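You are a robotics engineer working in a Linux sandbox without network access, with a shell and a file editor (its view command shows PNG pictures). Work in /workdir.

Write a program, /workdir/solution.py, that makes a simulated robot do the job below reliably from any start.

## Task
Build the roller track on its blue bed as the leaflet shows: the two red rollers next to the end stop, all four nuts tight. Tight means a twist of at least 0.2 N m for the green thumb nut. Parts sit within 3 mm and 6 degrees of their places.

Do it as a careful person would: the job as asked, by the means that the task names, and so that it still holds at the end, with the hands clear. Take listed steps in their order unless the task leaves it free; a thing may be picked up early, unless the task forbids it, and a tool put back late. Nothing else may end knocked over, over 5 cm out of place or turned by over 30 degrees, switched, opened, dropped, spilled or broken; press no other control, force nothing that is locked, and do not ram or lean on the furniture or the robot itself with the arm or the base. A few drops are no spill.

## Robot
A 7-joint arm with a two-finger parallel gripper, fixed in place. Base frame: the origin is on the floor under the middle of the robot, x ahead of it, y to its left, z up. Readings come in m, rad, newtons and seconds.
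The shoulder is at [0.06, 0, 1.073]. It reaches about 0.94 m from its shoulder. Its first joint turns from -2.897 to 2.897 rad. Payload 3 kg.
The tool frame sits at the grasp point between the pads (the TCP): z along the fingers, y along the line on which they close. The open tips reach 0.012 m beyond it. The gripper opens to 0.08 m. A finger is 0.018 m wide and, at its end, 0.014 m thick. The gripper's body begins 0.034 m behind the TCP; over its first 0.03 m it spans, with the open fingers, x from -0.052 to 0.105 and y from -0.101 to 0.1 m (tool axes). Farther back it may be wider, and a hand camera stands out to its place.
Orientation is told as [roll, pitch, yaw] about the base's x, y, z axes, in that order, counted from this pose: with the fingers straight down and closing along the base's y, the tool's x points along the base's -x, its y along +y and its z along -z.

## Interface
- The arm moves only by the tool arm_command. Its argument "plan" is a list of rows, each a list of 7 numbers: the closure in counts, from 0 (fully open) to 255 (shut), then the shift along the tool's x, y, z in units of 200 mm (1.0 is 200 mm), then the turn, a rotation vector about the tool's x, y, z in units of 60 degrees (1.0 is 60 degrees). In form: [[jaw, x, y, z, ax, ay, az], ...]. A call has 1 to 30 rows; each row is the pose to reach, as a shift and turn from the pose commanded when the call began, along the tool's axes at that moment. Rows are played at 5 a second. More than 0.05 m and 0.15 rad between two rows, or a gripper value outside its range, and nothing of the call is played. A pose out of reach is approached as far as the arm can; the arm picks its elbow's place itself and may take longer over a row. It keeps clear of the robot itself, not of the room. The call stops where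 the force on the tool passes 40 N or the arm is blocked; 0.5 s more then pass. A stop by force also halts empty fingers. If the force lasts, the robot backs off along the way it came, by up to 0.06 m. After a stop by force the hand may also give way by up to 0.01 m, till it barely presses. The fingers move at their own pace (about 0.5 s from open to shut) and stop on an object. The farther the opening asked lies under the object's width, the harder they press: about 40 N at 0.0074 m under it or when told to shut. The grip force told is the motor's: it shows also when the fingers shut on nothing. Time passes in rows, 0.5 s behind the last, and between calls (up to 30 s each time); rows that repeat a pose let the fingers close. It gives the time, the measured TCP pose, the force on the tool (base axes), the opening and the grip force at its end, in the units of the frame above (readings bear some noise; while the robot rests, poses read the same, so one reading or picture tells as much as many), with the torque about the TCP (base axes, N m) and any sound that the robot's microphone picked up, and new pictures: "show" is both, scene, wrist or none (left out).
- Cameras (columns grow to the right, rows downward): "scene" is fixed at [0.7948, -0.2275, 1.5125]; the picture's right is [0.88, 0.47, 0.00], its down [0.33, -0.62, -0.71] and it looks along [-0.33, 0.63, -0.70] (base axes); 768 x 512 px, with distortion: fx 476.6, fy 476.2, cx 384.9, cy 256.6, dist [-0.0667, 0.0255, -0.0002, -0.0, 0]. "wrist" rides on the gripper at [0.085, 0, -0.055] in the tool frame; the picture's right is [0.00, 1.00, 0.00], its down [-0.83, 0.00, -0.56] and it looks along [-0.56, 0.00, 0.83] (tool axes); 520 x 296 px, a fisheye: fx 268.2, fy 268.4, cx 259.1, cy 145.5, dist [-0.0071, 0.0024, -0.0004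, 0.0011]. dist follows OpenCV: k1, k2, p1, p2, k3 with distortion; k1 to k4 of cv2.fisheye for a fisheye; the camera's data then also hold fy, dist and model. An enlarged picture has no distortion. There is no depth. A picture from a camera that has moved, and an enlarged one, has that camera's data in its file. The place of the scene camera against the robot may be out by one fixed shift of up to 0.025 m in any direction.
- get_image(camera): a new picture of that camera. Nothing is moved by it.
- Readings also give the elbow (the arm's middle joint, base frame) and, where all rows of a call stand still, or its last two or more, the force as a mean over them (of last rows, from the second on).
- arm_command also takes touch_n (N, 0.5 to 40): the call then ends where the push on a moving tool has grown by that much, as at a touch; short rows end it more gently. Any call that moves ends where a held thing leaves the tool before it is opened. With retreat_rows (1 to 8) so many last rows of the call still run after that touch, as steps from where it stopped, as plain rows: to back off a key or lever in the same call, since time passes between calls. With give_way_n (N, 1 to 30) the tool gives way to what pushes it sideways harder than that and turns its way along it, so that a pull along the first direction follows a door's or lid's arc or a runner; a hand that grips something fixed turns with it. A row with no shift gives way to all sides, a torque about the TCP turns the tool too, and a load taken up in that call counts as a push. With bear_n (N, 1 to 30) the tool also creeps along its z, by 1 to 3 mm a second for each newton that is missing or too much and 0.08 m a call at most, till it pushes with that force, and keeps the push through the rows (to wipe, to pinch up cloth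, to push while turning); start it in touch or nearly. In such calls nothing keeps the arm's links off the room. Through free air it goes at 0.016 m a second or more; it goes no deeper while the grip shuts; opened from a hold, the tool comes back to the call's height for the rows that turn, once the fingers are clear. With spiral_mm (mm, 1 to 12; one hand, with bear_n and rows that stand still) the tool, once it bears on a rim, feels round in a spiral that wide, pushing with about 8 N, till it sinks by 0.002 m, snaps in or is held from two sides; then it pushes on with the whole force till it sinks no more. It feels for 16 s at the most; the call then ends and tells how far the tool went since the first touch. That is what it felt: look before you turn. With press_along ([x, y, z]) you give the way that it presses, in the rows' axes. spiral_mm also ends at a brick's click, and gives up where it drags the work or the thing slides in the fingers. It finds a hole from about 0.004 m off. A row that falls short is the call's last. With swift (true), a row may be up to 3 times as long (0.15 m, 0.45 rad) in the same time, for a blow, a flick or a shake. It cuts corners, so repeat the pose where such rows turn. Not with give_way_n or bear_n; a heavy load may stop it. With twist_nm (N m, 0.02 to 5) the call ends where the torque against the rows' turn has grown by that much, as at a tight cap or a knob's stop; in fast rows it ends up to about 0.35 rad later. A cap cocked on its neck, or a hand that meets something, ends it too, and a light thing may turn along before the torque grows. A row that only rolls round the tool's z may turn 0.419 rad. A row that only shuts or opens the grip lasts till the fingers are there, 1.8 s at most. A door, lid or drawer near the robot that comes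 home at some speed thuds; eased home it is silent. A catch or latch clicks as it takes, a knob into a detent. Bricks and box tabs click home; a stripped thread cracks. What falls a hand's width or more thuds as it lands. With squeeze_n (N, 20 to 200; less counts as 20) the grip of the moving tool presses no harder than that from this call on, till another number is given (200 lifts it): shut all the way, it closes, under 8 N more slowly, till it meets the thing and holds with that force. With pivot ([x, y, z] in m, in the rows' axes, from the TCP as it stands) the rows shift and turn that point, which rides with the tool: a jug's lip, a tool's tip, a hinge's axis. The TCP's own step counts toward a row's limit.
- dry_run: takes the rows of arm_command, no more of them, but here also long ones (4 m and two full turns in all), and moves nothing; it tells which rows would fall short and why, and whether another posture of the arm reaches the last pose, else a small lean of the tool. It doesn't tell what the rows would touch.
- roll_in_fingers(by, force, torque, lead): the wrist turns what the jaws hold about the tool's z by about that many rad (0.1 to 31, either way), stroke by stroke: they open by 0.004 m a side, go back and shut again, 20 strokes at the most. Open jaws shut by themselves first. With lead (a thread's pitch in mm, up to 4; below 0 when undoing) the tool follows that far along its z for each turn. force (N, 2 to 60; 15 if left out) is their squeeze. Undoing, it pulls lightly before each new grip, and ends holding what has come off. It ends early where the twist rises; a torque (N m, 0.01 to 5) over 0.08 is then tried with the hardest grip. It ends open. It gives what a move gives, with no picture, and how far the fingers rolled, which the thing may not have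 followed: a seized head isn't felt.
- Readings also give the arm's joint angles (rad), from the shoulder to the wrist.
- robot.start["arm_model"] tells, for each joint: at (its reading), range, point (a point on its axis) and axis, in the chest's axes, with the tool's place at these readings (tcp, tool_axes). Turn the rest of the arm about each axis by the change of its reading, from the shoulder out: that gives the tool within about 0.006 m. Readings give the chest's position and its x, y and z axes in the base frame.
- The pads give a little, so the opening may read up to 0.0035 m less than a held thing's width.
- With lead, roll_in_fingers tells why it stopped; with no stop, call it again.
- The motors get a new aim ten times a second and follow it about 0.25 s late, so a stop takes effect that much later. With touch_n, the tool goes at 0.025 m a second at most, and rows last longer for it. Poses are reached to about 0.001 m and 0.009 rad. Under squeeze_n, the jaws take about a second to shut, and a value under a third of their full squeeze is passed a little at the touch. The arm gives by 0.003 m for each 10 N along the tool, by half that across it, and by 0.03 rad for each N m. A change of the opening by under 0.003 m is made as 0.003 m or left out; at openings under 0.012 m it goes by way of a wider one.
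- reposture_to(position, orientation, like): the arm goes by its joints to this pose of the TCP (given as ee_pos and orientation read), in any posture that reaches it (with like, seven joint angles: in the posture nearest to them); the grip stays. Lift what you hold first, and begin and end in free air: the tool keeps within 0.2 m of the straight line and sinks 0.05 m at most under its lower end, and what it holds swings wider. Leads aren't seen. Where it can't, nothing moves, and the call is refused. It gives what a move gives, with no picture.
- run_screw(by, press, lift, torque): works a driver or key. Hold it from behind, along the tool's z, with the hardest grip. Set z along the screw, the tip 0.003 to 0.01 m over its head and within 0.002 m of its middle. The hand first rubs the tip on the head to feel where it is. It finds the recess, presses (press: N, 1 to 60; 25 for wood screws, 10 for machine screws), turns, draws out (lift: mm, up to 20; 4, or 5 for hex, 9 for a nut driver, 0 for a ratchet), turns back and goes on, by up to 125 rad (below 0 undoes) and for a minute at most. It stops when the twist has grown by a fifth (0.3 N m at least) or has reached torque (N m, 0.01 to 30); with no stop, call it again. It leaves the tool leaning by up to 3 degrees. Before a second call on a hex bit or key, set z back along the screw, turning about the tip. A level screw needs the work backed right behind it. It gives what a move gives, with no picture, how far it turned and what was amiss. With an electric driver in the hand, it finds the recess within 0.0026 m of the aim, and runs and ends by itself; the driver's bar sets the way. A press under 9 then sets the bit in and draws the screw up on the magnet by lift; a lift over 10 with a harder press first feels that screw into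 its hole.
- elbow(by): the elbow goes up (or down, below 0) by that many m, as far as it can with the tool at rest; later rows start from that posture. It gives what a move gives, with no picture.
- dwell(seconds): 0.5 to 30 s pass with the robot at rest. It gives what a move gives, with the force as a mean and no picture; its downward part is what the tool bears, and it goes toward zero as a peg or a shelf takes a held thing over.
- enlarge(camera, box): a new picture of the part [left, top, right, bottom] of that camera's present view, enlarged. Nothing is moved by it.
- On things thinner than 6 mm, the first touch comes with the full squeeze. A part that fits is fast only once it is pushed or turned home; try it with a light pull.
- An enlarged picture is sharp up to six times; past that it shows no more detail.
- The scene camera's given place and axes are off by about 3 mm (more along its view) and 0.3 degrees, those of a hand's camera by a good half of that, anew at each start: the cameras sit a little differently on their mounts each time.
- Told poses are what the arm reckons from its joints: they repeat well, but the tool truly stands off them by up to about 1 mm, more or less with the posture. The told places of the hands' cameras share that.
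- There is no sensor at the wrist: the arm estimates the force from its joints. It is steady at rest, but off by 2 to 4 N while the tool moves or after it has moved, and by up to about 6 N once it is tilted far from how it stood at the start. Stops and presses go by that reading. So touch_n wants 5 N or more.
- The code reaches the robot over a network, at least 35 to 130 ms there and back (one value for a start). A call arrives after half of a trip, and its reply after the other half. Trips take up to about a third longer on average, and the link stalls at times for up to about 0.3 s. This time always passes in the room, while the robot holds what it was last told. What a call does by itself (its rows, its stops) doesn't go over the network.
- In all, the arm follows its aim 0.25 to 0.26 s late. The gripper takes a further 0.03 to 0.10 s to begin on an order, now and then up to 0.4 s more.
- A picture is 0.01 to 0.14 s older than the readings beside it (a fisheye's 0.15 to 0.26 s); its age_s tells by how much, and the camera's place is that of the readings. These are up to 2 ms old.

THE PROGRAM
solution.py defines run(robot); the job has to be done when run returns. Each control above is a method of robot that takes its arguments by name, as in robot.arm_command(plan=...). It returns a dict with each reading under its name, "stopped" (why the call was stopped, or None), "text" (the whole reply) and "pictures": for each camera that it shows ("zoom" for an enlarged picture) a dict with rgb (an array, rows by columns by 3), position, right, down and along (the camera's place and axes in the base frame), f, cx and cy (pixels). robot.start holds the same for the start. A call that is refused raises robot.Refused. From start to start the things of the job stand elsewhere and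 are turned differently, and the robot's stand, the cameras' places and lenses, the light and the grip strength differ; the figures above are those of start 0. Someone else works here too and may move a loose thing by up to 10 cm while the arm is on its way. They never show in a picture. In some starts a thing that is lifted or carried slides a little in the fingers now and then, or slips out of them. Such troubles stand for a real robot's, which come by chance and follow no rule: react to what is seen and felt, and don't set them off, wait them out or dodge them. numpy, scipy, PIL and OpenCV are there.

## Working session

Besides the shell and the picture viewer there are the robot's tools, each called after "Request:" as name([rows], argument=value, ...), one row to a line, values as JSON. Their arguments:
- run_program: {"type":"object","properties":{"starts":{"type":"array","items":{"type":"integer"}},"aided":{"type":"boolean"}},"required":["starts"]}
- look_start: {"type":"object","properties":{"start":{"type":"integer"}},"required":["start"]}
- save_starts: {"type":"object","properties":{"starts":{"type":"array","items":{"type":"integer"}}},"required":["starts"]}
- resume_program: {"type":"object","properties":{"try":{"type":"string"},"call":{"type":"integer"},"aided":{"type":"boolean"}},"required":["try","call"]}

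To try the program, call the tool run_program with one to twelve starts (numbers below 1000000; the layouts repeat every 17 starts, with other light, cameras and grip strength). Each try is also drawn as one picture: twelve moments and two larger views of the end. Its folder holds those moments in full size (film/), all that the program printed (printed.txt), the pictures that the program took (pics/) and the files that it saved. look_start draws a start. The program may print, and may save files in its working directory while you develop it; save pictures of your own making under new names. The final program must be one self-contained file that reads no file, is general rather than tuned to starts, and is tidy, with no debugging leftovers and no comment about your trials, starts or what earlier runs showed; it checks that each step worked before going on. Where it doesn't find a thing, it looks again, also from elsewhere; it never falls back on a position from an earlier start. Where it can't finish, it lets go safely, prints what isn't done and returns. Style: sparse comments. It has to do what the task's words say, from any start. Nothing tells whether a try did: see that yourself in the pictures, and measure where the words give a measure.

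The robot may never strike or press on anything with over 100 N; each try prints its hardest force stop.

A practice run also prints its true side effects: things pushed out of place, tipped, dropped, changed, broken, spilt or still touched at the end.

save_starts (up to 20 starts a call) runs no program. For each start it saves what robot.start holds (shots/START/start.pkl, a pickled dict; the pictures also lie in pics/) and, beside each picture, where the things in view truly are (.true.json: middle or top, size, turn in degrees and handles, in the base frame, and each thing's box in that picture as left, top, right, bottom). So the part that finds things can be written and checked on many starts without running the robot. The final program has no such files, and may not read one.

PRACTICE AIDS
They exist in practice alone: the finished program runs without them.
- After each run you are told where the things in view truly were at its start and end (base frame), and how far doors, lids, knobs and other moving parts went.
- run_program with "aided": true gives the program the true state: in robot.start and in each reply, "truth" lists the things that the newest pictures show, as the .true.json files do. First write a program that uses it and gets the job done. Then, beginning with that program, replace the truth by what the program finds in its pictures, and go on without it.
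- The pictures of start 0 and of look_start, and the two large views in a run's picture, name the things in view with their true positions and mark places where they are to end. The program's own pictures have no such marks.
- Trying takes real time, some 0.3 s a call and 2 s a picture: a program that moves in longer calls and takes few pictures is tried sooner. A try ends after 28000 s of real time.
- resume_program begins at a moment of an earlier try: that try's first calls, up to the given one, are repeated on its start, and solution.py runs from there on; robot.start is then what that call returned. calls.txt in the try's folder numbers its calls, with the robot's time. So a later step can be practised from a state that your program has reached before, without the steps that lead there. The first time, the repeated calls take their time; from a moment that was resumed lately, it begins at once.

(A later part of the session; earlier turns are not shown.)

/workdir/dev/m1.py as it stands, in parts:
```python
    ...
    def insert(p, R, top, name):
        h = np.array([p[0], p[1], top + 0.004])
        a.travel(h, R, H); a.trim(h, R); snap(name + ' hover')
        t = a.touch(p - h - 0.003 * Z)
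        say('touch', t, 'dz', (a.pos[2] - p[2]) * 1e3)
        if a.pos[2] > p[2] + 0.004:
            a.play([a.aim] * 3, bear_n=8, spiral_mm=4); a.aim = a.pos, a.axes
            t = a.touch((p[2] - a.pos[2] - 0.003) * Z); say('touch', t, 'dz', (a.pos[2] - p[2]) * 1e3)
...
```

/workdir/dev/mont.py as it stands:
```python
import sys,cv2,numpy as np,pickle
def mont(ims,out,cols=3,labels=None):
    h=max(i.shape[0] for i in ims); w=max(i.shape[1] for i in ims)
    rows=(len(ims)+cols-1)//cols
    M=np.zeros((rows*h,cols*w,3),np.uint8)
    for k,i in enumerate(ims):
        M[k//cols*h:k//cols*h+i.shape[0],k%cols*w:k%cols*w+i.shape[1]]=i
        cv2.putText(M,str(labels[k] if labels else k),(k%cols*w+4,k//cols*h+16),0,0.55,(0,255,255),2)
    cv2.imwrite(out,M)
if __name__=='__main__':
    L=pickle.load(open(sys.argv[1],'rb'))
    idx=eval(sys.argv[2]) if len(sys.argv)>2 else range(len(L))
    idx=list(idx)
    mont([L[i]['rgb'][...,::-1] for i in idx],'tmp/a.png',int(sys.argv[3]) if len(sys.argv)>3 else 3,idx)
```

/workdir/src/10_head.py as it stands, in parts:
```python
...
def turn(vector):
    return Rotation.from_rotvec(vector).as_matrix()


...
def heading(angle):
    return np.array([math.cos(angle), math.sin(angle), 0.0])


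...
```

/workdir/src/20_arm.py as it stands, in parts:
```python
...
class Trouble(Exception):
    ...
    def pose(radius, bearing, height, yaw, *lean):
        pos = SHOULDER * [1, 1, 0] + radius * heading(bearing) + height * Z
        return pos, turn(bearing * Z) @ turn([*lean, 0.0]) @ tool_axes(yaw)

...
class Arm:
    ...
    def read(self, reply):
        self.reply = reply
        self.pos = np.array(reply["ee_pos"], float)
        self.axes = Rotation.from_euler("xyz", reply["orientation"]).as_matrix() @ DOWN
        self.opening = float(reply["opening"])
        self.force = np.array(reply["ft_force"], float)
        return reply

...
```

Request:
run_program(starts=[201,202,203,204,205,206,207,208], aided=true)

```text
start 201: the program ran to its end; ended at 159 s after 103 calls; force stops 0; side effects: none; picture: runs/016_start201/film.png
truly, at the start (base frame, m): track bed middle [0.523, 0.413, 0.783], turned -47.0 degrees; steel roller middle [0.153, 0.505, 0.764], turned -132.0 degrees; steel roller middle [0.341, 0.712, 0.764], turned -132.0 degrees; steel roller middle [0.229, 0.588, 0.764], turned -132.0 degrees; steel roller middle [0.266, 0.629, 0.764], turned -132.0 degrees; red brake roller middle [0.191, 0.546, 0.764], turned -132.0 degrees; red brake roller middle [0.304, 0.671, 0.764], turned -132.0 degrees; keeper bar middle [0.356, 0.256, 0.753], turned -41.0 degrees; yellow guide rail middle [0.402, 0.309, 0.756], turned -41.0 degrees; keeper bar middle [0.379, 0.282, 0.753], turned -41.0 degrees; yellow guide rail middle [0.426, 0.336, 0.756], turned -41.0 degrees; short spacer middle [0.753, 0.23, 0.749], turned -8.0 degrees; short spacer middle [0.874, 0.217, 0.749], turned 106.0 degrees; short spacer middle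 [0.609, 0.115, 0.749], turned -70.0 degrees; short spacer middle [0.807, 0.082, 0.749], turned -36.0 degrees; end stop middle [0.702, 0.008, 0.77], turned -75.0 degrees
truly, at the end (base frame, m): track bed middle [0.523, 0.413, 0.783], turned -47.0 degrees; steel roller middle [0.153, 0.505, 0.764], turned -132.0 degrees; steel roller middle [0.342, 0.712, 0.764], turned -132.0 degrees; steel roller middle [0.229, 0.588, 0.764], turned -133.0 degrees; steel roller middle [0.266, 0.629, 0.764], turned -132.0 degrees; red brake roller middle [0.191, 0.546, 0.764], turned -132.0 degrees; red brake roller middle [0.304, 0.671, 0.764], turned -132.0 degrees; keeper bar middle [0.357, 0.256, 0.753], turned -41.0 degrees; yellow guide rail middle [0.402, 0.309, 0.756], turned -41.0 degrees; keeper bar middle [0.378, 0.282, 0.753], turned -41.0 degrees; yellow guide rail middle [0.426, 0.336, 0.756], turned -41.0 degrees; short spacer middle [0.753, 0.229, 0.749], turned 30.0 degrees; short spacer middle [0.874, 0.217, 0.749], turned 106.0 degrees; short spacer middle [0.609, 0.116, 0.749], turned -71.0 degrees; short spacer middle [0.807, 0.082, 0.749], turned -36.0 degrees; end stop middle [0.702, 0.008, 0.77], turned -75.0 degrees

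start 202: the program ran to its end; ended at 162 s after 103 calls; force stops 0; side effects: none; picture: runs/016_start202/film.png
truly, at the start (base frame, m): track bed middle [0.456, 0.431, 0.783], turned -39.0 degrees; steel roller middle [0.148, 0.595, 0.764], turned -135.0 degrees; steel roller middle [0.346, 0.794, 0.764], turned -135.0 degrees; steel roller middle [0.227, 0.675, 0.764], turned -135.0 degrees; steel roller middle [0.267, 0.715, 0.764], turned -135.0 degrees; red brake roller middle [0.188, 0.635, 0.764], turned -135.0 degrees; red brake roller middle [0.306, 0.754, 0.764], turned -135.0 degrees; keeper bar middle [0.327, 0.239, 0.753], turned -47.0 degrees; yellow guide rail middle [0.377, 0.287, 0.756], turned -47.0 degrees; keeper bar middle [0.352, 0.263, 0.753], turned -47.0 degrees; yellow guide rail middle [0.404, 0.312, 0.756], turned -47.0 degrees; short spacer middle [0.765, 0.223, 0.749], turned -38.0 degrees; short spacer middle [0.675, 0.186, 0.749], turned -115.0 degrees; short spacer middle [0.634, 0.303, 0.749], turned -110.0 degrees; short spacer middle [0.45, 0.101, 0.749], turned -64.0 degrees; end stop middle [0.7, 0.051, 0.77], turned -8.0 degrees
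truly, at the end (base frame, m): track bed middle [0.456, 0.431, 0.783], turned -39.0 degrees; steel roller middle [0.346, 0.794, 0.764], turned -135.0 degrees; steel roller middle [0.228, 0.675, 0.764], turned -135.0 degrees; steel roller middle [0.267, 0.715, 0.764], turned -135.0 degrees; red brake roller middle [0.188, 0.636, 0.764], turned -135.0 degrees; red brake roller middle [0.306, 0.754, 0.764], turned -135.0 degrees; keeper bar middle [0.327, 0.24, 0.753], turned -47.0 degrees; yellow guide rail middle [0.377, 0.287, 0.756], turned -47.0 degrees; keeper bar middle [0.352, 0.262, 0.753], turned -47.0 degrees; yellow guide rail middle [0.404, 0.312, 0.756], turned -47.0 degrees; short spacer middle [0.765, 0.223, 0.749], turned -38.0 degrees; short spacer middle [0.676, 0.186, 0.749], turned -115.0 degrees; short spacer middle [0.634, 0.303, 0.749], turned -110.0 degrees; short spacer middle [0.45, 0.101, 0.749], turned -65.0 degrees; end stop middle [0.7, 0.051, 0.77], turned -8.0 degrees; green thumb nut middle [0.527, 0.157, 0.747], turned -127.0 degrees

start 203: the program ran to its end; ended at 157 s after 99 calls; force stops 0; side effects: none; picture: runs/016_start203/film.png
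truly, at the start (base frame, m): track bed middle [0.443, 0.551, 0.783], turned -43.0 degrees; steel roller middle [0.075, 0.643, 0.764], turned -139.0 degrees; steel roller middle [0.287, 0.827, 0.764], turned -139.0 degrees; steel roller middle [0.16, 0.717, 0.764], turned -139.0 degrees; steel roller middle [0.202, 0.753, 0.764], turned -139.0 degrees; red brake roller middle [0.117, 0.68, 0.764], turned -139.0 degrees; red brake roller middle [0.244, 0.79, 0.764], turned -139.0 degrees; keeper bar middle [0.258, 0.368, 0.753], turned -45.0 degrees; yellow guide rail middle [0.308, 0.418, 0.756], turned -45.0 degrees; keeper bar middle [0.283, 0.393, 0.753], turned -45.0 degrees; yellow guide rail middle [0.391, 0.394, 0.755], turned 131.0 degrees; short spacer middle [0.447, 0.199, 0.749], turned 160.0 degrees; short spacer middle [0.591, 0.392, 0.749], turned -173.0 degrees; short spacer middle [0.631, 0.312, 0.749], turned -28.0 degrees; short spacer middle [0.563, 0.215, 0.749], turned -151.0 degrees; end stop middle [0.641, 0.208, 0.77], turned 148.0 degrees
truly, at the end (base frame, m): track bed middle [0.443, 0.551, 0.783], turned -43.0 degrees; steel roller middle [0.075, 0.644, 0.764], turned -139.0 degrees; steel roller middle [0.287, 0.827, 0.764], turned -139.0 degrees; steel roller middle [0.16, 0.717, 0.764], turned -139.0 degrees; steel roller middle [0.202, 0.753, 0.764], turned -139.0 degrees; red brake roller middle [0.118, 0.68, 0.764], turned -139.0 degrees; red brake roller middle [0.244, 0.79, 0.764], turned -139.0 degrees; keeper bar middle [0.258, 0.368, 0.753], turned -45.0 degrees; yellow guide rail middle [0.308, 0.418, 0.756], turned -45.0 degrees; keeper bar middle [0.284, 0.395, 0.753], turned -45.0 degrees; yellow guide rail middle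 [0.391, 0.394, 0.755], turned 131.0 degrees; short spacer middle [0.447, 0.199, 0.749], turned 160.0 degrees; short spacer middle [0.591, 0.392, 0.749], turned -173.0 degrees; short spacer middle [0.631, 0.312, 0.749], turned -28.0 degrees; short spacer middle [0.563, 0.216, 0.749], turned -152.0 degrees; end stop middle [0.641, 0.208, 0.77], turned 148.0 degrees

start 204: the program ran to its end; ended at 165 s after 102 calls; force stops 0; side effects: none; picture: runs/016_start204/film.png
truly, at the start (base frame, m): track bed middle [0.519, 0.534, 0.783], turned -52.0 degrees; steel roller middle [0.166, 0.627, 0.764], turned -131.0 degrees; steel roller middle [0.351, 0.837, 0.764], turned -131.0 degrees; steel roller middle [0.24, 0.711, 0.764], turned -131.0 degrees; steel roller middle [0.277, 0.753, 0.764], turned -131.0 degrees; red brake roller middle [0.203, 0.669, 0.764], turned -131.0 degrees; red brake roller middle [0.314, 0.795, 0.764], turned -131.0 degrees; keeper bar middle [0.342, 0.365, 0.753], turned -50.0 degrees; yellow guide rail middle [0.396, 0.409, 0.756], turned -50.0 degrees; keeper bar middle [0.369, 0.387, 0.753], turned -50.0 degrees; yellow guide rail middle [0.424, 0.432, 0.756], turned -50.0 degrees; short spacer middle [0.571, 0.161, 0.749], turned 46.0 degrees; short spacer middle [0.783, 0.141, 0.749], turned 177.0 degrees; short spacer middle [0.526, 0.165, 0.749], turned 42.0 degrees; short spacer middle [0.797, 0.445, 0.749], turned -49.0 degrees; end stop middle [0.636, 0.228, 0.77], turned 33.0 degrees
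truly, at the end (base frame, m): track bed middle [0.519, 0.534, 0.783], turned -52.0 degrees; steel roller middle [0.166, 0.626, 0.764], turned -131.0 degrees; steel roller middle [0.351, 0.837, 0.764], turned -131.0 degrees; steel roller middle [0.24, 0.711, 0.764], turned -131.0 degrees; steel roller middle [0.277, 0.753, 0.764], turned -131.0 degrees; red brake roller middle [0.203, 0.669, 0.764], turned -131.0 degrees; red brake roller middle [0.314, 0.795, 0.764], turned -131.0 degrees; keeper bar middle [0.342, 0.364, 0.753], turned -50.0 degrees; yellow guide rail middle [0.396, 0.409, 0.756], turned -50.0 degrees; keeper bar middle [0.369, 0.387, 0.753], turned -50.0 degrees; yellow guide rail middle [0.424, 0.433, 0.756], turned -50.0 degrees; short spacer middle [0.571, 0.162, 0.749], turned 46.0 degrees; short spacer middle [0.783, 0.141, 0.749], turned 177.0 degrees; short spacer middle [0.526, 0.165, 0.749], turned 43.0 degrees; end stop middle [0.636, 0.228, 0.77], turned 33.0 degrees; green thumb nut middle [0.545, 0.219, 0.747], turned 112.0 degrees

start 205: the program ran to its end; ended at 162 s after 102 calls; force stops 0; side effects: none; picture: runs/016_start205/film.png
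truly, at the start (base frame, m): track bed middle [0.481, 0.545, 0.783], turned -42.0 degrees; steel roller middle [0.117, 0.6, 0.764], turned -134.0 degrees; steel roller middle [0.311, 0.802, 0.764], turned -134.0 degrees; steel roller middle [0.195, 0.681, 0.764], turned -134.0 degrees; steel roller middle [0.234, 0.721, 0.764], turned -134.0 degrees; red brake roller middle [0.156, 0.64, 0.764], turned -134.0 degrees; red brake roller middle [0.273, 0.761, 0.764], turned -134.0 degrees; keeper bar middle [0.319, 0.399, 0.753], turned -44.0 degrees; yellow guide rail middle [0.367, 0.45, 0.756], turned -44.0 degrees; keeper bar middle [0.343, 0.424, 0.753], turned -44.0 degrees; yellow guide rail middle [0.392, 0.476, 0.756], turned -44.0 degrees; short spacer middle [0.675, 0.191, 0.749], turned 76.0 degrees; short spacer middle [0.76, 0.371, 0.749], turned 67.0 degrees; short spacer middle [0.628, 0.291, 0.749], turned 110.0 degrees; short spacer middle [0.779, 0.114, 0.749], turned -143.0 degrees; end stop middle [0.544, 0.181, 0.77], turned -6.0 degrees
truly, at the end (base frame, m): track bed middle [0.481, 0.545, 0.783], turned -42.0 degrees; steel roller middle [0.118, 0.601, 0.764], turned -134.0 degrees; steel roller middle [0.312, 0.802, 0.764], turned -134.0 degrees; steel roller middle [0.195, 0.681, 0.764], turned -134.0 degrees; steel roller middle [0.234, 0.721, 0.764], turned -134.0 degrees; red brake roller middle [0.157, 0.642, 0.764], turned -134.0 degrees; red brake roller middle [0.273, 0.762, 0.764], turned -134.0 degrees; keeper bar middle [0.32, 0.401, 0.753], turned -44.0 degrees; yellow guide rail middle [0.367, 0.45, 0.756], turned -44.0 degrees; keeper bar middle [0.343, 0.425, 0.753], turned -44.0 degrees; yellow guide rail middle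 [0.392, 0.476, 0.756], turned -44.0 degrees; short spacer middle [0.676, 0.191, 0.749], turned 75.0 degrees; short spacer middle [0.76, 0.371, 0.749], turned 67.0 degrees; short spacer middle [0.629, 0.291, 0.749], turned 112.0 degrees; short spacer middle [0.779, 0.114, 0.749], turned -143.0 degrees; end stop middle [0.544, 0.181, 0.77], turned -6.0 degrees

start 206: the program ran to its end; ended at 173 s after 101 calls; force stops 0; side effects: none; picture: runs/016_start206/film.png
truly, at the start (base frame, m): track bed middle [0.589, 0.363, 0.783], turned -43.0 degrees; steel roller middle [0.282, 0.496, 0.764], turned -137.0 degrees; steel roller middle [0.486, 0.688, 0.764], turned -137.0 degrees; steel roller middle [0.364, 0.573, 0.764], turned -137.0 degrees; steel roller middle [0.404, 0.611, 0.764], turned -137.0 degrees; red brake roller middle [0.323, 0.534, 0.764], turned -137.0 degrees; red brake roller middle [0.445, 0.65, 0.764], turned -137.0 degrees; keeper bar middle [0.416, 0.218, 0.753], turned -49.0 degrees; yellow guide rail middle [0.469, 0.263, 0.756], turned -49.0 degrees; keeper bar middle [0.442, 0.24, 0.753], turned -49.0 degrees; yellow guide rail middle [0.496, 0.287, 0.756], turned -49.0 degrees; short spacer middle [0.902, -0.06, 0.749], turned 100.0 degrees; short spacer middle [0.749, -0.128, 0.749], turned -70.0 degrees; short spacer middle [0.648, -0.022, 0.749], turned -135.0 degrees; short spacer middle [0.837, 0.2, 0.749], turned 114.0 degrees; end stop middle [0.779, -0.051, 0.77], turned -67.0 degrees
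truly, at the end (base frame, m): track bed middle [0.589, 0.363, 0.783], turned -43.0 degrees; steel roller middle [0.282, 0.496, 0.764], turned -137.0 degrees; steel roller middle [0.486, 0.688, 0.764], turned -137.0 degrees; steel roller middle [0.364, 0.573, 0.764], turned -137.0 degrees; steel roller middle [0.404, 0.611, 0.764], turned -137.0 degrees; red brake roller middle [0.323, 0.534, 0.764], turned -136.0 degrees; red brake roller middle [0.445, 0.65, 0.764], turned -137.0 degrees; keeper bar middle [0.416, 0.218, 0.753], turned -49.0 degrees; yellow guide rail middle [0.469, 0.263, 0.756], turned -49.0 degrees; keeper bar middle [0.443, 0.241, 0.753], turned -49.0 degrees; yellow guide rail middle [0.496, 0.287, 0.756], turned -49.0 degrees; short spacer middle [0.902, -0.06, 0.749], turned 100.0 degrees; short spacer middle [0.75, -0.129, 0.749], turned -70.0 degrees; short spacer middle [0.648, -0.022, 0.749], turned -134.0 degrees; short spacer middle [0.837, 0.2, 0.749], turned 114.0 degrees; end stop middle [0.779, -0.051, 0.77], turned -67.0 degrees

start 207: the program ran to its end; ended at 169 s after 104 calls; force stops 0; side effects: none; picture: runs/016_start207/film.png
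truly, at the start (base frame, m): track bed middle [0.435, 0.502, 0.783], turned -44.0 degrees; steel roller middle [0.099, 0.65, 0.764], turned -134.0 degrees; steel roller middle [0.294, 0.851, 0.764], turned -134.0 degrees; steel roller middle [0.177, 0.731, 0.764], turned -134.0 degrees; steel roller middle [0.216, 0.771, 0.764], turned -134.0 degrees; red brake roller middle [0.138, 0.69, 0.764], turned -134.0 degrees; red brake roller middle [0.255, 0.811, 0.764], turned -134.0 degrees; keeper bar middle [0.266, 0.34, 0.753], turned -46.0 degrees; yellow guide rail middle [0.316, 0.389, 0.756], turned -46.0 degrees; keeper bar middle [0.291, 0.364, 0.753], turned -46.0 degrees; yellow guide rail middle [0.217, 0.61, 0.746], turned 41.0 degrees; short spacer middle [0.443, 0.152, 0.749], turned -6.0 degrees; short spacer middle [0.564, 0.549, 0.749], turned 66.0 degrees; short spacer middle [0.56, 0.329, 0.749], turned -154.0 degrees; short spacer middle [0.48, 0.126, 0.749], turned 20.0 degrees; end stop middle [0.612, 0.175, 0.77], turned -144.0 degrees
truly, at the end (base frame, m): track bed middle [0.435, 0.502, 0.783], turned -44.0 degrees; steel roller middle [0.099, 0.65, 0.764], turned -134.0 degrees; steel roller middle [0.294, 0.851, 0.764], turned -134.0 degrees; steel roller middle [0.178, 0.731, 0.764], turned -134.0 degrees; steel roller middle [0.216, 0.771, 0.764], turned -134.0 degrees; red brake roller middle [0.137, 0.691, 0.764], turned -134.0 degrees; red brake roller middle [0.255, 0.811, 0.764], turned -134.0 degrees; keeper bar middle [0.265, 0.341, 0.753], turned -46.0 degrees; yellow guide rail middle [0.316, 0.389, 0.756], turned -46.0 degrees; keeper bar middle [0.291, 0.364, 0.753], turned -46.0 degrees; yellow guide rail middle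 [0.217, 0.61, 0.746], turned 41.0 degrees; short spacer middle [0.442, 0.152, 0.749], turned -7.0 degrees; short spacer middle [0.564, 0.549, 0.749], turned 66.0 degrees; short spacer middle [0.56, 0.329, 0.749], turned -154.0 degrees; short spacer middle [0.527, 0.106, 0.749], turned 23.0 degrees; end stop middle [0.612, 0.175, 0.77], turned -144.0 degrees

start 208: the program ran to its end; ended at 164 s after 101 calls; force stops 0; side effects: none; picture: runs/016_start208/film.png
truly, at the start (base frame, m): track bed middle [0.791, 0.085, 0.783], turned -102.0 degrees; steel roller middle [0.55, 0.384, 0.764], turned -179.0 degrees; steel roller middle [0.83, 0.387, 0.764], turned -179.0 degrees; steel roller middle [0.662, 0.385, 0.764], turned -179.0 degrees; steel roller middle [0.718, 0.386, 0.764], turned -179.0 degrees; red brake roller middle [0.606, 0.385, 0.764], turned -179.0 degrees; red brake roller middle [0.774, 0.387, 0.764], turned -179.0 degrees; keeper bar middle [0.539, 0.063, 0.753], turned -87.0 degrees; yellow guide rail middle [0.609, 0.066, 0.756], turned -87.0 degrees; keeper bar middle [0.574, 0.064, 0.753], turned -87.0 degrees; yellow guide rail middle [0.645, 0.068, 0.756], turned -87.0 degrees; short spacer middle [0.819, -0.411, 0.749], turned 152.0 degrees; short spacer middle [0.623, -0.328, 0.749], turned 99.0 degrees; short spacer middle [0.553, -0.26, 0.749], turned 179.0 degrees; short spacer middle [0.638, -0.253, 0.749], turned -18.0 degrees; end stop middle [0.797, -0.333, 0.77], turned 6.0 degrees
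truly, at the end (base frame, m): track bed middle [0.791, 0.085, 0.783], turned -102.0 degrees; steel roller middle [0.55, 0.384, 0.764], turned -179.0 degrees; steel roller middle [0.83, 0.387, 0.764], turned -179.0 degrees; steel roller middle [0.663, 0.386, 0.764], turned -179.0 degrees; steel roller middle [0.718, 0.386, 0.764], turned -179.0 degrees; red brake roller middle [0.606, 0.385, 0.764], turned -179.0 degrees; red brake roller middle [0.774, 0.387, 0.764], turned -179.0 degrees; keeper bar middle [0.538, 0.063, 0.753], turned -87.0 degrees; yellow guide rail middle [0.609, 0.066, 0.756], turned -87.0 degrees; keeper bar middle [0.575, 0.064, 0.753], turned -87.0 degrees; yellow guide rail middle [0.645, 0.068, 0.756], turned -87.0 degrees; short spacer middle [0.819, -0.411, 0.749], turned 152.0 degrees; short spacer middle [0.623, -0.328, 0.749], turned 99.0 degrees; short spacer middle [0.553, -0.26, 0.749], turned 180.0 degrees; short spacer middle [0.638, -0.254, 0.749], turned -17.0 degrees; end stop middle [0.797, -0.333, 0.77], turned 6.0 degrees
```

```bash
cd /workdir; for d in runs/016_*; do echo $d; grep -E "^(HAND|MOVED|BLOCKED|TROUBLE)" $d/log.txt | sed 's/-0 /0 /g; s/-0)/0)/g; s/y-0/y0/g; s/HAND //' | python3 -c "
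import sys,re
for l in sys.stdin:
    if l.startswith(('MOVED','BLOCK','TROUB')): print('  ',l.strip()); continue
    P=re.findall(r'([GLCBT])\((\S+) (\S+) (\S+)\)t(\d+)y(\S+?)o(\S+)',l)
    v=[[float(x) for x in p[1:]] for p in P]
    odd=any(max(abs(a-b) for a,b in zip(v[0][:3],w[:3]))>1.5 or v[0][3]!=w[3] for w in v) or 'TROU' in l
    print('  ',l.strip()[:200] if odd else l.split('G')[0]+'ok')
"; done
```

```text
runs/016_start201
   steel  grip44 G(1 0 4)t90y0o26.9 L(0 0 4)t90y0o26.9 C(-1 0 6)t90y0o26.9 B(1 0 6)t90y0o26.9
   keeper grip44 ok
   short  grip44 ok
   red br grip44 ok
   keeper grip44 G(0 0 9)t1y0o12.9 L(-1 0 9)t1y0o12.9 C(-1 0 9)t1y0o12.9 B(-1 1 10)t0y0o12.9
   short  grip44 ok
   steel  grip44 ok
runs/016_start202
   short  grip41 ok
   red br grip41 ok
   keeper grip41 ok
   short  grip41 ok
   steel  grip41 ok
   steel  grip41 ok
   keeper grip41 ok
runs/016_start203
   keeper grip45 ok
   short  grip45 ok
   red br grip45 ok
   keeper grip45 G(0 0 8)t0y0o13.2 L(0 0 8)t0y0o13.2 TROUBLE the arm was stopped: stopped in row 4: the held thing left the tool; the commanded pose is now the measured one T(-1 2 156)t0y0o0.0 {'name': '
   short  grip45 ok
   steel  grip45 ok
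   steel  grip45 ok
runs/016_start204
   steel  grip38 ok
   keeper grip37 ok
   short  grip37 ok
   red br grip37 ok
   keeper grip36 ok
   short  grip37 ok
   steel  grip36 ok
runs/016_start205
   steel  grip40 ok
   keeper grip40 ok
   short  grip40 ok
   red br grip40 ok
   keeper grip40 ok
   short  grip40 ok
   steel  grip40 ok
runs/016_start206
   steel  grip23 ok
   keeper grip23 ok
   short  grip23 ok
   red br grip23 ok
   keeper grip23 ok
   short  grip23 ok
   steel  grip23 ok
runs/016_start207
   keeper grip44 ok
   short  grip43 ok
   red br grip43 G(0 0 4)t90y0o27.0 L(0 0 5)t90y0o27.0 C(0 0 7)t90y0o27.0 B(-1 0 11)t90y1o26.7
   keeper grip42 ok
   short  grip43 G(-1 -1 7)t0y-1o13.3 L(0 0 7)t0y-1o13.3 C(0 0 7)t0y-1o13.3 B(0 0 9)t0y-1o13.3
   steel  grip43 ok
   steel  grip43 G(0 0 4)t90y0o27.0 L(-1 -1 3)t90y0o27.0 C(0 0 3)t90y0o27.0 B(0 0 7)t90y1o27.0
runs/016_start208
   steel  grip33 ok
   keeper grip33 ok
   short  grip33 ok
   red br grip33 ok
   keeper grip34 ok
   short  grip33 ok
   steel  grip33 ok
```

```bash
cd /workdir; ls runs/016_start207 runs/016_start207/film; ls runs/016_start207/pics | head -5; grep -n -B7 -A3 "^HAND short" runs/016_start207/log.txt | cut -c1-110 | tail -14; grep -B8 -A1 TROUBLE runs/016_start203/log.txt | cut -c1-140
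```

```text
runs/016_start207:
calls.txt
film
film.png
log.txt
pics
printed.txt
solution.py

runs/016_start207/film:
00_0s.png
01_12s.png
02_25s.png
03_42s.png
04_57s.png
05_70s.png
06_84s.png
07_97s.png
08_110s.png
09_138s.png
10_154s.png
11_169s.png
000_scene.json
000_scene.png
000_wrist.json
000_wrist.png
006_wrist.json
24-  .t51 arm_4  p(441.6 152.4 785.6) F(-0.2 0.0 0.0) T(0.17 -0.05 0.15) op29.8/0 
25-  .t57 arm_27  p(138.1 690.1 797.7) F(-0.2 -1.0 -1.6) T(0.14 -0.07 0.14) op39.7/0 
--
47-  .t104 arm_24  p(479.6 126.2 785.9) F(-1.4 -1.4 -0.3) T(0.13 -0.26 -0.09) op29.8/0 
48-  .t106 arm_8 touch_n=6 p(479.3 126.4 756.0) F(0.1 0.7 0.7) T(-0.02 -0.08 0.01) op29.8/0 
49-  .t108 arm_3  p(479.3 126.4 755.9) F(0.0 0.7 0.7) T(-0.02 -0.08 0.00) op13.3/43 
50-  .t110 arm_7  p(479.7 126.4 786.2) F(-0.2 -0.8 -0.3) T(0.15 -0.18 -0.05) op13.3/43 
51-  .t114 arm_15  p(374.5 422.2 909.8) F(0.3 -0.1 -0.3) T(0.14 -0.10 0.09) op13.3/43 
52-  .t117 arm_15  p(478.5 126.3 781.5) F(-1.3 -1.1 0.2) T(0.12 -0.26 0.01) op13.3/43 
53-  .t120 arm_7 touch_n=6 p(478.9 126.4 755.7) F(-1.6 -1.5 1.4) T(0.22 -0.22 0.01) op13.3/42 row 7: TOUCH
54:HAND short  grip43 G(-1 -1 7)t0y-1o13.3 L(-0 0 7)t0y-1o13.3 C(-0 -0 7)t0y-1o13.3 B(-0 -0 9)t0y-1o13.3
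55-  .t121 arm_3  p(478.9 126.3 755.7) F(-1.4 -1.3 0.4) T(0.21 -0.22 0.00) op30.1/0 
56-  .t122 arm_4  p(478.5 126.3 785.7) F(0.3 -0.9 -2.1) T(0.21 -0.09 -0.02) op30.1/0 
57-  .t129 arm_29  p(177.3 730.7 798.3) F(0.8 -0.4 0.0) T(0.09 0.01 -0.03) op40.3/0 
  .t71 arm_4  p(116.5 680.8 797.9) F(0.9 -3.4 -0.3) T(0.40 0.10 -0.12) op40.0/0 
  .t75 arm_18  p(282.4 392.8 792.1) F(-0.3 -2.1 0.1) T(0.27 0.10 0.13) op20.0/0 
  .t76 arm_4  p(283.4 392.9 790.8) F(0.2 -3.7 1.1) T(0.45 0.09 0.01) op20.0/0 
  .t78 arm_4  p(283.3 393.0 792.0) F(-0.4 -4.4 0.2) T(0.45 -0.02 -0.05) op20.0/0 
  .t80 arm_8 touch_n=6 p(283.2 393.3 761.1) F(-0.7 -2.8 -0.3) T(0.30 -0.03 -0.04) op20.0/0 
  .t82 arm_3  p(283.2 393.3 761.2) F(-0.6 -2.8 -0.2) T(0.29 -0.05 -0.01) op13.2/45 
  .t84 arm_7  p(282.8 392.7 791.2) F(-0.8 -2.0 -0.2) T(0.37 -0.01 -0.24) op13.2/45 
  .t85 arm_10  p(286.7 395.8 908.6) F(2.0 -2.3 1.4) T(0.16 0.20 0.04) op0.0/35 row 4: the held thing left the tool
HAND keeper grip45 G(0 0 8)t0y0o13.2 L(-0 -0 8)t0y0o13.2 TROUBLE the arm was stopped: stopped in row 4: the held thing left the tool; the co
  .t86 arm_3  p(287.0 396.3 908.8) F(1.7 -2.4 1.0) T(0.24 0.19 0.01) op20.0/0 
```

View /workdir/runs/016_start207/film.png

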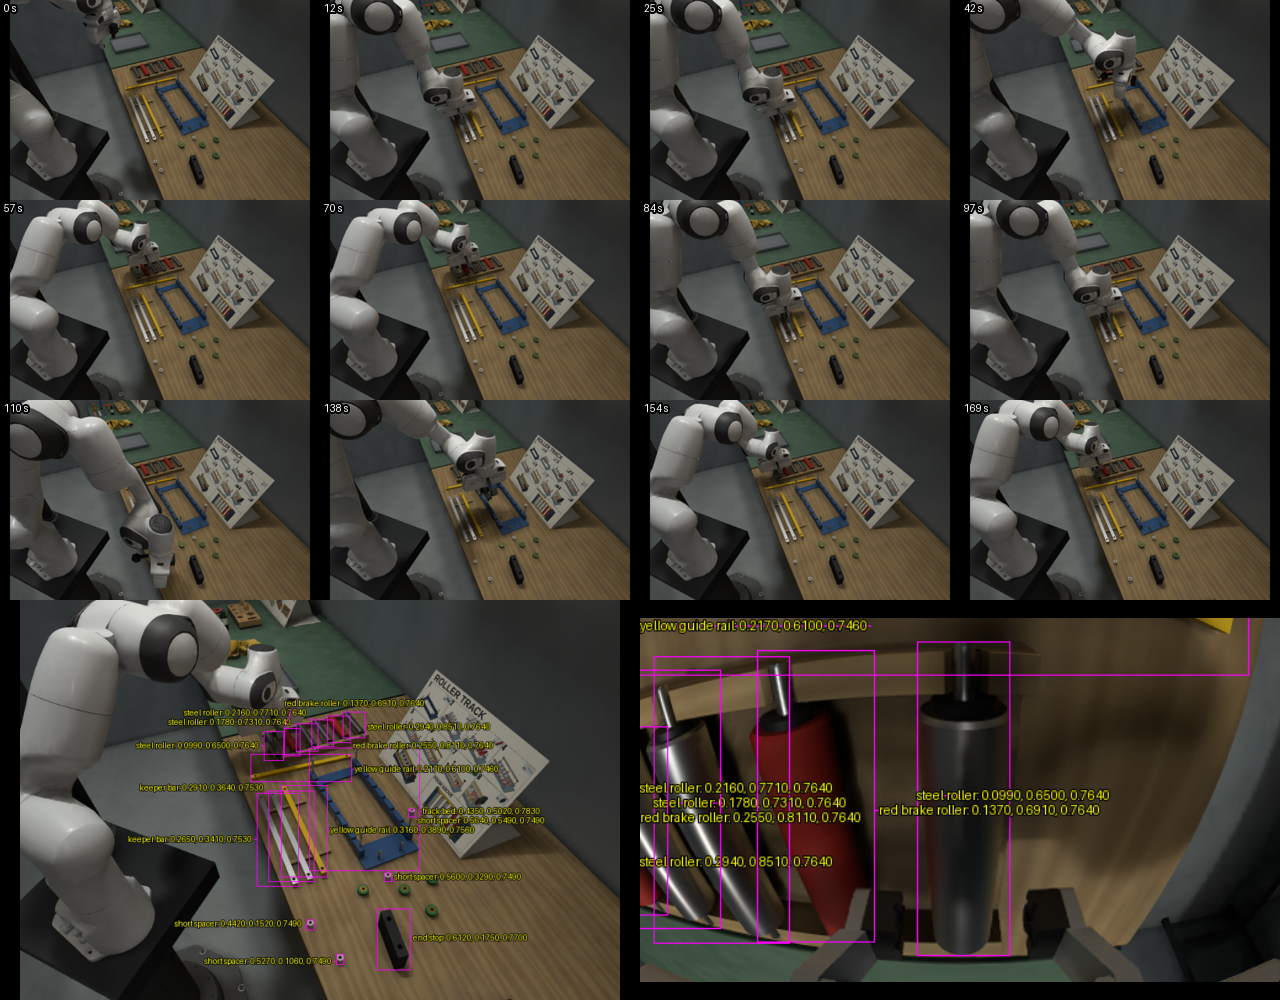

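```bash
cd /workdir
cat > dev/data.py <<'EOF'
import pickle, glob, cv2, numpy as np, sys, math, time
sys.path.insert(0,'/workdir/dev')
from mont import mont
def load(d):
    L=pickle.load(open(d+'/log.pkl','rb'))
    for c in L:
        if 'rgb' in c and c['rgb'].ndim<3: c['rgb']=cv2.imdecode(c['rgb'],1)
    return L
DS=['/workdir/runs/008_start%d'%s for s in (17,35,53,71,89,107,125,144,163)]
def src(*names):
    return ''.join(open(f).read() for f in sorted(glob.glob('/workdir/src/*.py')) if not names or any(n in f for n in names))
EOF
python3 - <<'EOF'
exec(open('/workdir/dev/data.py').read())
ims=[]
for d in DS:
    L=load(d); S=[c for c in L if c.get('tag')=='survey']
    ims.append(cv2.resize(S[6]['rgb'][...,::-1],(416,237)))
print([k for k in S[0]], [(np.round(c['ee'],2).tolist()) for c in S])
mont(ims,'/workdir/tmp/a.png',3)
EOF
```

```text
['position', 'right', 'down', 'along', 'f', 'cx', 'cy', 'fy', 'dist', 'model', 'age_s', 'rgb', 'ee', 'R', 'cam', 'box', 'q', 'opening', 'tag'] [[0.03, 0.4, 1.03], [0.23, 0.36, 1.03], [0.39, 0.22, 1.03], [0.46, 0.03, 1.03], [0.68, -0.06, 1.03], [0.65, 0.2, 1.03], [0.51, 0.43, 1.03], [0.28, 0.58, 1.03], [0.01, 0.62, 1.03]]
```

View /workdir/tmp/a.png

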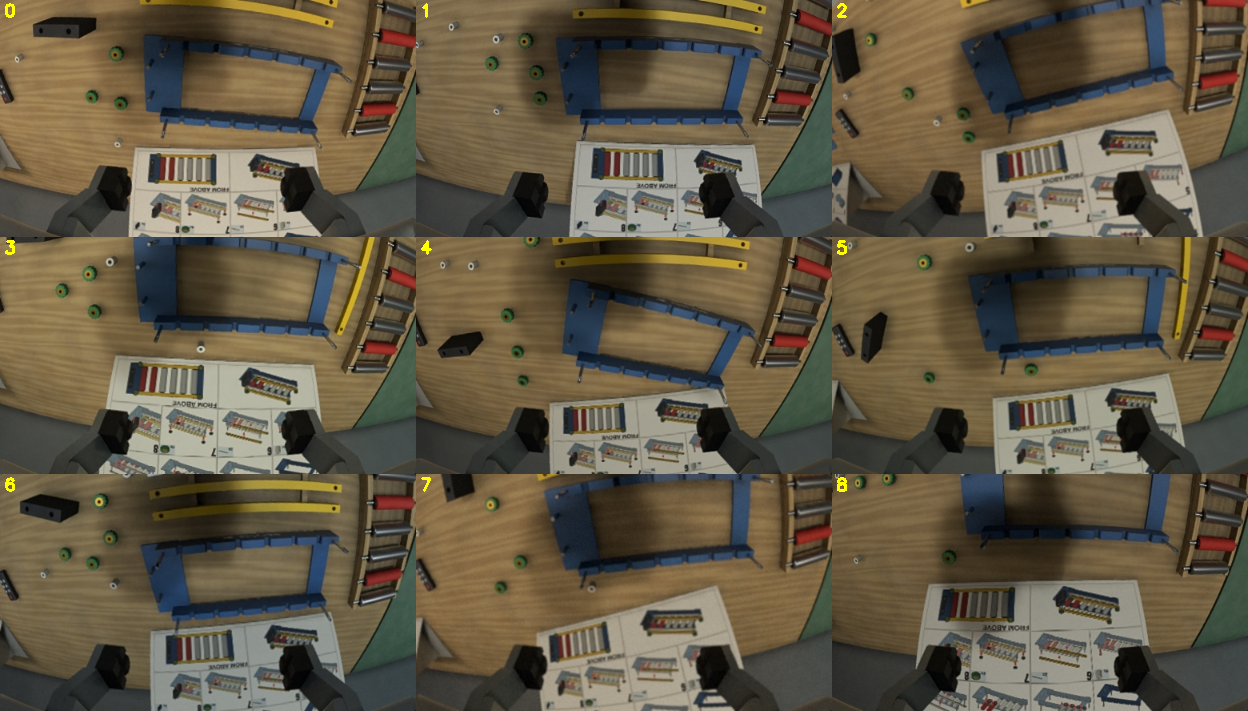

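```bash
cd /workdir; cat > src/30_view.py <<'EOF'

# ---------------------------------------------------------------- pictures

def sample(image, pixels):
    """Bilinear values of the image at pixel places of any shape."""
    places = pixels.reshape(-1, 2).astype(np.float32)
    count = len(places)
    places = np.pad(places, ((0, -count % 1024 if count else 1024), (0, 0))).reshape(-1, 1024, 2)
    values = cv2.remap(image, places, None, cv2.INTER_LINEAR, borderMode=cv2.BORDER_REPLICATE)
    return values.reshape(-1, *image.shape[2:])[:count].reshape(pixels.shape[:-1] + image.shape[2:])


class View:
    """A picture with its camera; mount is the correction of that camera's told pose."""

    def __init__(self, picture, mount=np.zeros(6), fingers=()):
        self.rgb = picture["rgb"]
        self.size = np.array(self.rgb.shape[1::-1])
        self.focal = np.array([picture["f"], picture.get("fy", picture["f"])])
        self.centre = np.array([picture["cx"], picture["cy"]])
        self.model, self.dist = picture.get("model"), picture.get("dist")
        left, _, right = np.linalg.svd(np.c_[picture["right"], picture["down"], picture["along"]])
        self.told = np.array(picture["position"], float), left @ right
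        self.fingers = list(fingers)
        self.remount(mount)

    def remount(self, mount):
        self.eye = self.told[0] + self.told[1] @ mount[:3]
        self.axes = self.told[1] @ turn(mount[3:])

    def project(self, points):
        local = (points - self.eye) @ self.axes
        across, depth = local[..., :2], local[..., 2:]
        radius = np.maximum(np.linalg.norm(across, axis=-1, keepdims=True), 1e-9)
        if self.model == "fisheye":
            angle = np.arctan2(radius, depth)
            scale = angle * np.polyval([*self.dist[::-1], 1.0], angle ** 2) / radius
        else:
            scale = 1 / np.maximum(depth, 1e-6)
            if self.dist is not None:
                scale = scale * np.polyval([self.dist[1], self.dist[0], 1.0], np.minimum((radius * scale) ** 2, 2.0))
        return across * scale * self.focal + self.centre

    def frames(self, points, border=3):
        pixels = self.project(points)
        return ((pixels >= border) & (pixels <= self.size - 1 - border)).all(axis=-1)

    def pixel_size(self, points):
        return np.linalg.norm(points - self.eye, axis=-1) / self.focal[0]

    def tones(self, blur):
        """Log brightness, red against green and blue against green."""
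        red, green, blue = np.moveaxis(np.log(cv2.GaussianBlur(self.rgb.astype(np.float32), (0, 0), blur) + 4), 2, 0)
        return np.dstack([(red + green + blue) / 3, red - green, blue - green])
EOF
python3 - <<'EOF'
exec(open('/workdir/dev/data.py').read()); exec(src())
np.set_printoptions(precision=2,suppress=True,linewidth=200)
for d in DS:
    L=load(d); T=L[0]['truth']; S=[View(c) for c in L if c.get('tag')=='survey']
    sc=View([c for c in L if c.get('tag')=='scene'][0])
    bed=[t for t in T if 'bed' in t['name']][0]
    def tone(P,views=S):
        out=[]
        for v in views:
            m=v.frames(P)&(v.project(P)[:,1]<(190 if v is not sc else 999)); out.append(sample(v.tones(0.6),v.project(P[m])))
        return np.vstack(out)
    g=np.mgrid[-.1:.1:20j,-.03:.03:8j].reshape(2,-1).T; Rb=turn(math.radians(bed['yaw'])*Z)
    P=np.c_[g,0*g[:,0]]@Rb.T+[*bed['centre'][:2],.74]
    w=np.median(tone(P),0); line=f"{d[-3:]} wood{w} sd{tone(P).std(0)[1:]} scene{np.median(tone(P,[sc]),0)}"
    for n,off in (('steel',90),('red',90),('keeper',0),('rail',0),('spacer',0),('stop',90),('bed',0)):
        Q=[]
        for t in T:
            if n in t['name']:
                l={'spacer':.004,'stop':.03,'keeper':.1,'rail':.1}.get(n,.04)
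                c=np.array(t['centre'])
                if n=='bed': c=np.array([*c[:2],.74])+Rb@[0,.068,.025]
                Q.append(c+np.linspace(-l,l,15)[:,None]*heading(math.radians(t['yaw']+off)))
        q=tone(np.vstack(Q)); line+=f" {n[:4]}{np.median(q,0)-w}"
    print(line.replace('  ',' '))
EOF
```

```text
t17 wood[ 4.78 0.19 -0.39] sd[0.14 0.2 ] scene[ 4.81 0.19 -0.4 ] stee[ 0.15 -0.18 0.35] red[-0.52 0.88 0.23] keep[ 0.38 -0.17 0.34] rail[-0.02 0.02 -1.08] spac[ 0.09 -0.13 0.26] stop[-1.85 -0.06 0.16] bed[-0.77 -0.47 0.67]
t35 wood[ 4.66 0.14 -0.31] sd[0.17 0.22] scene[ 4.67 0.09 -0.3 ] stee[-0.05 -0.16 0.31] red[-0.48 0.87 0.23] keep[ 0.36 -0.17 0.32] rail[ 0.05 0.02 -1.02] spac[-0.11 -0.11 0.2 ] stop[-1.82 -0.14 0.26] bed[-0.8 -0.48 0.64]
t53 wood[ 4.73 0.2 -0.38] sd[0.1 0.15] scene[ 4.76 0.17 -0.34] stee[ 0.09 -0.17 0.33] red[-0.45 0.87 0.23] keep[ 0.56 -0.17 0.32] rail[ 0.03 0.02 -1.07] spac[-0.  -0.12 0.23] stop[-1.8 -0.1  0.23] bed[-0.79 -0.49 0.65]
t71 wood[ 4.82 0.15 -0.38] sd[0.13 0.18] scene[ 4.72 0.2 -0.37] stee[-0.66 -0.18 0.31] red[-0.69 0.95 0.21] keep[ 0.59 -0.17 0.33] rail[-0.04 0.02 -0.94] spac[-0.22 -0.12 0.22] stop[-1.94 -0.06 0.12] bed[-0.86 -0.4  0.58]
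t89 wood[ 4.71 0.17 -0.38] sd[0.14 0.2 ] scene[ 4.76 0.2 -0.38] stee[-0.12 -0.18 0.34] red[-0.52 0.89 0.22] keep[ 0.33 -0.17 0.33] rail[-0.1  0.02 -1.13] spac[-0.23 -0.12 0.23] stop[-1.92 -0.06 0.13] bed[-0.83 -0.5  0.67]
107 wood[ 4.55 0.15 -0.39] sd[0.17 0.23] scene[ 4.58 0.16 -0.38] stee[ 0.13 -0.17 0.33] red[-0.47 0.91 0.22] keep[ 0.38 -0.17 0.32] rail[-0.13 0.03 -1.16] spac[-0.13 -0.11 0.21] stop[-1.6 -0.11 0.18] bed[-0.9 -0.45 0.62]
125 wood[ 4.65 0.11 -0.3 ] sd[0.14 0.19] scene[ 4.64 0.23 -0.37] stee[ 0.18 -0.16 0.32] red[-0.43 0.86 0.24] keep[ 0.36 -0.16 0.32] rail[-0.02 0.03 -1.04] spac[-0.01 -0.12 0.22] stop[-1.84 -0.12 0.24] bed[-0.81 -0.52 0.66]
144 wood[ 4.63 0.2 -0.41] sd[0.09 0.14] scene[ 4.7  0.14 -0.38] stee[ 0.14 -0.18 0.35] red[-0.5  0.88 0.23] keep[ 0.52 -0.17 0.34] rail[-0.  0.02 -1.07] spac[-0.08 -0.14 0.25] stop[-1.37 -0.13 0.28] bed[-0.68 -0.5  0.67]
163 wood[ 4.65 0.17 -0.36] sd[0.09 0.13] scene[ 4.53 0.23 -0.4 ] stee[ 0.03 -0.17 0.33] red[-0.48 0.89 0.22] keep[ 0.57 -0.17 0.33] rail[ 0.02 0.02 -0.97] spac[-0.12 -0.11 0.2 ] stop[-1.59 -0.14 0.24] bed[-0.85 -0.51 0.66]
```

```bash
cd /workdir; python3 - <<'EOF'
exec(open('/workdir/dev/data.py').read())
L=load(DS[1]); print([(i,c.get('tag'),c['rgb'].shape[:2],round(c['f'])) for i,c in enumerate(L) if 'rgb' in c and c.get('tag')!='survey'])
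ims=[];lab=[]
seen={}
for c in L:
    t=c.get('tag')
    if t in (None,'scene','survey') or 'rgb' not in c: continue
    seen[t]=seen.get(t,0)+1
    if seen[t]<=(2 if t=='bed' else 1):
        im=c['rgb'][...,::-1]; s=330/im.shape[1]; ims.append(cv2.resize(im,None,fx=s,fy=s,interpolation=cv2.INTER_AREA)); lab.append(t)
mont(ims,'/workdir/tmp/a.png',4,lab)
EOF
```

```text
[(0, 'scene', (512, 768), 485), (10, 'steel', (520, 520), 458), (11, 'steellow', (520, 520), 470), (12, 'red', (520, 520), 457), (13, 'steel', (520, 520), 458), (14, 'bed', (296, 520), 268), (15, 'keeper', (296, 520), 268), (16, 'keeperend', (520, 520), 998), (17, 'rail', (296, 520), 268), (18, 'railend', (520, 520), 998), (19, 'stop', (520, 520), 531), (20, 'spacer', (520, 520), 531), (21, 'spacerlow', (520, 520), 1121), (22, 'spacer', (520, 520), 531), (23, 'spacerlow', (520, 520), 1121)]
```

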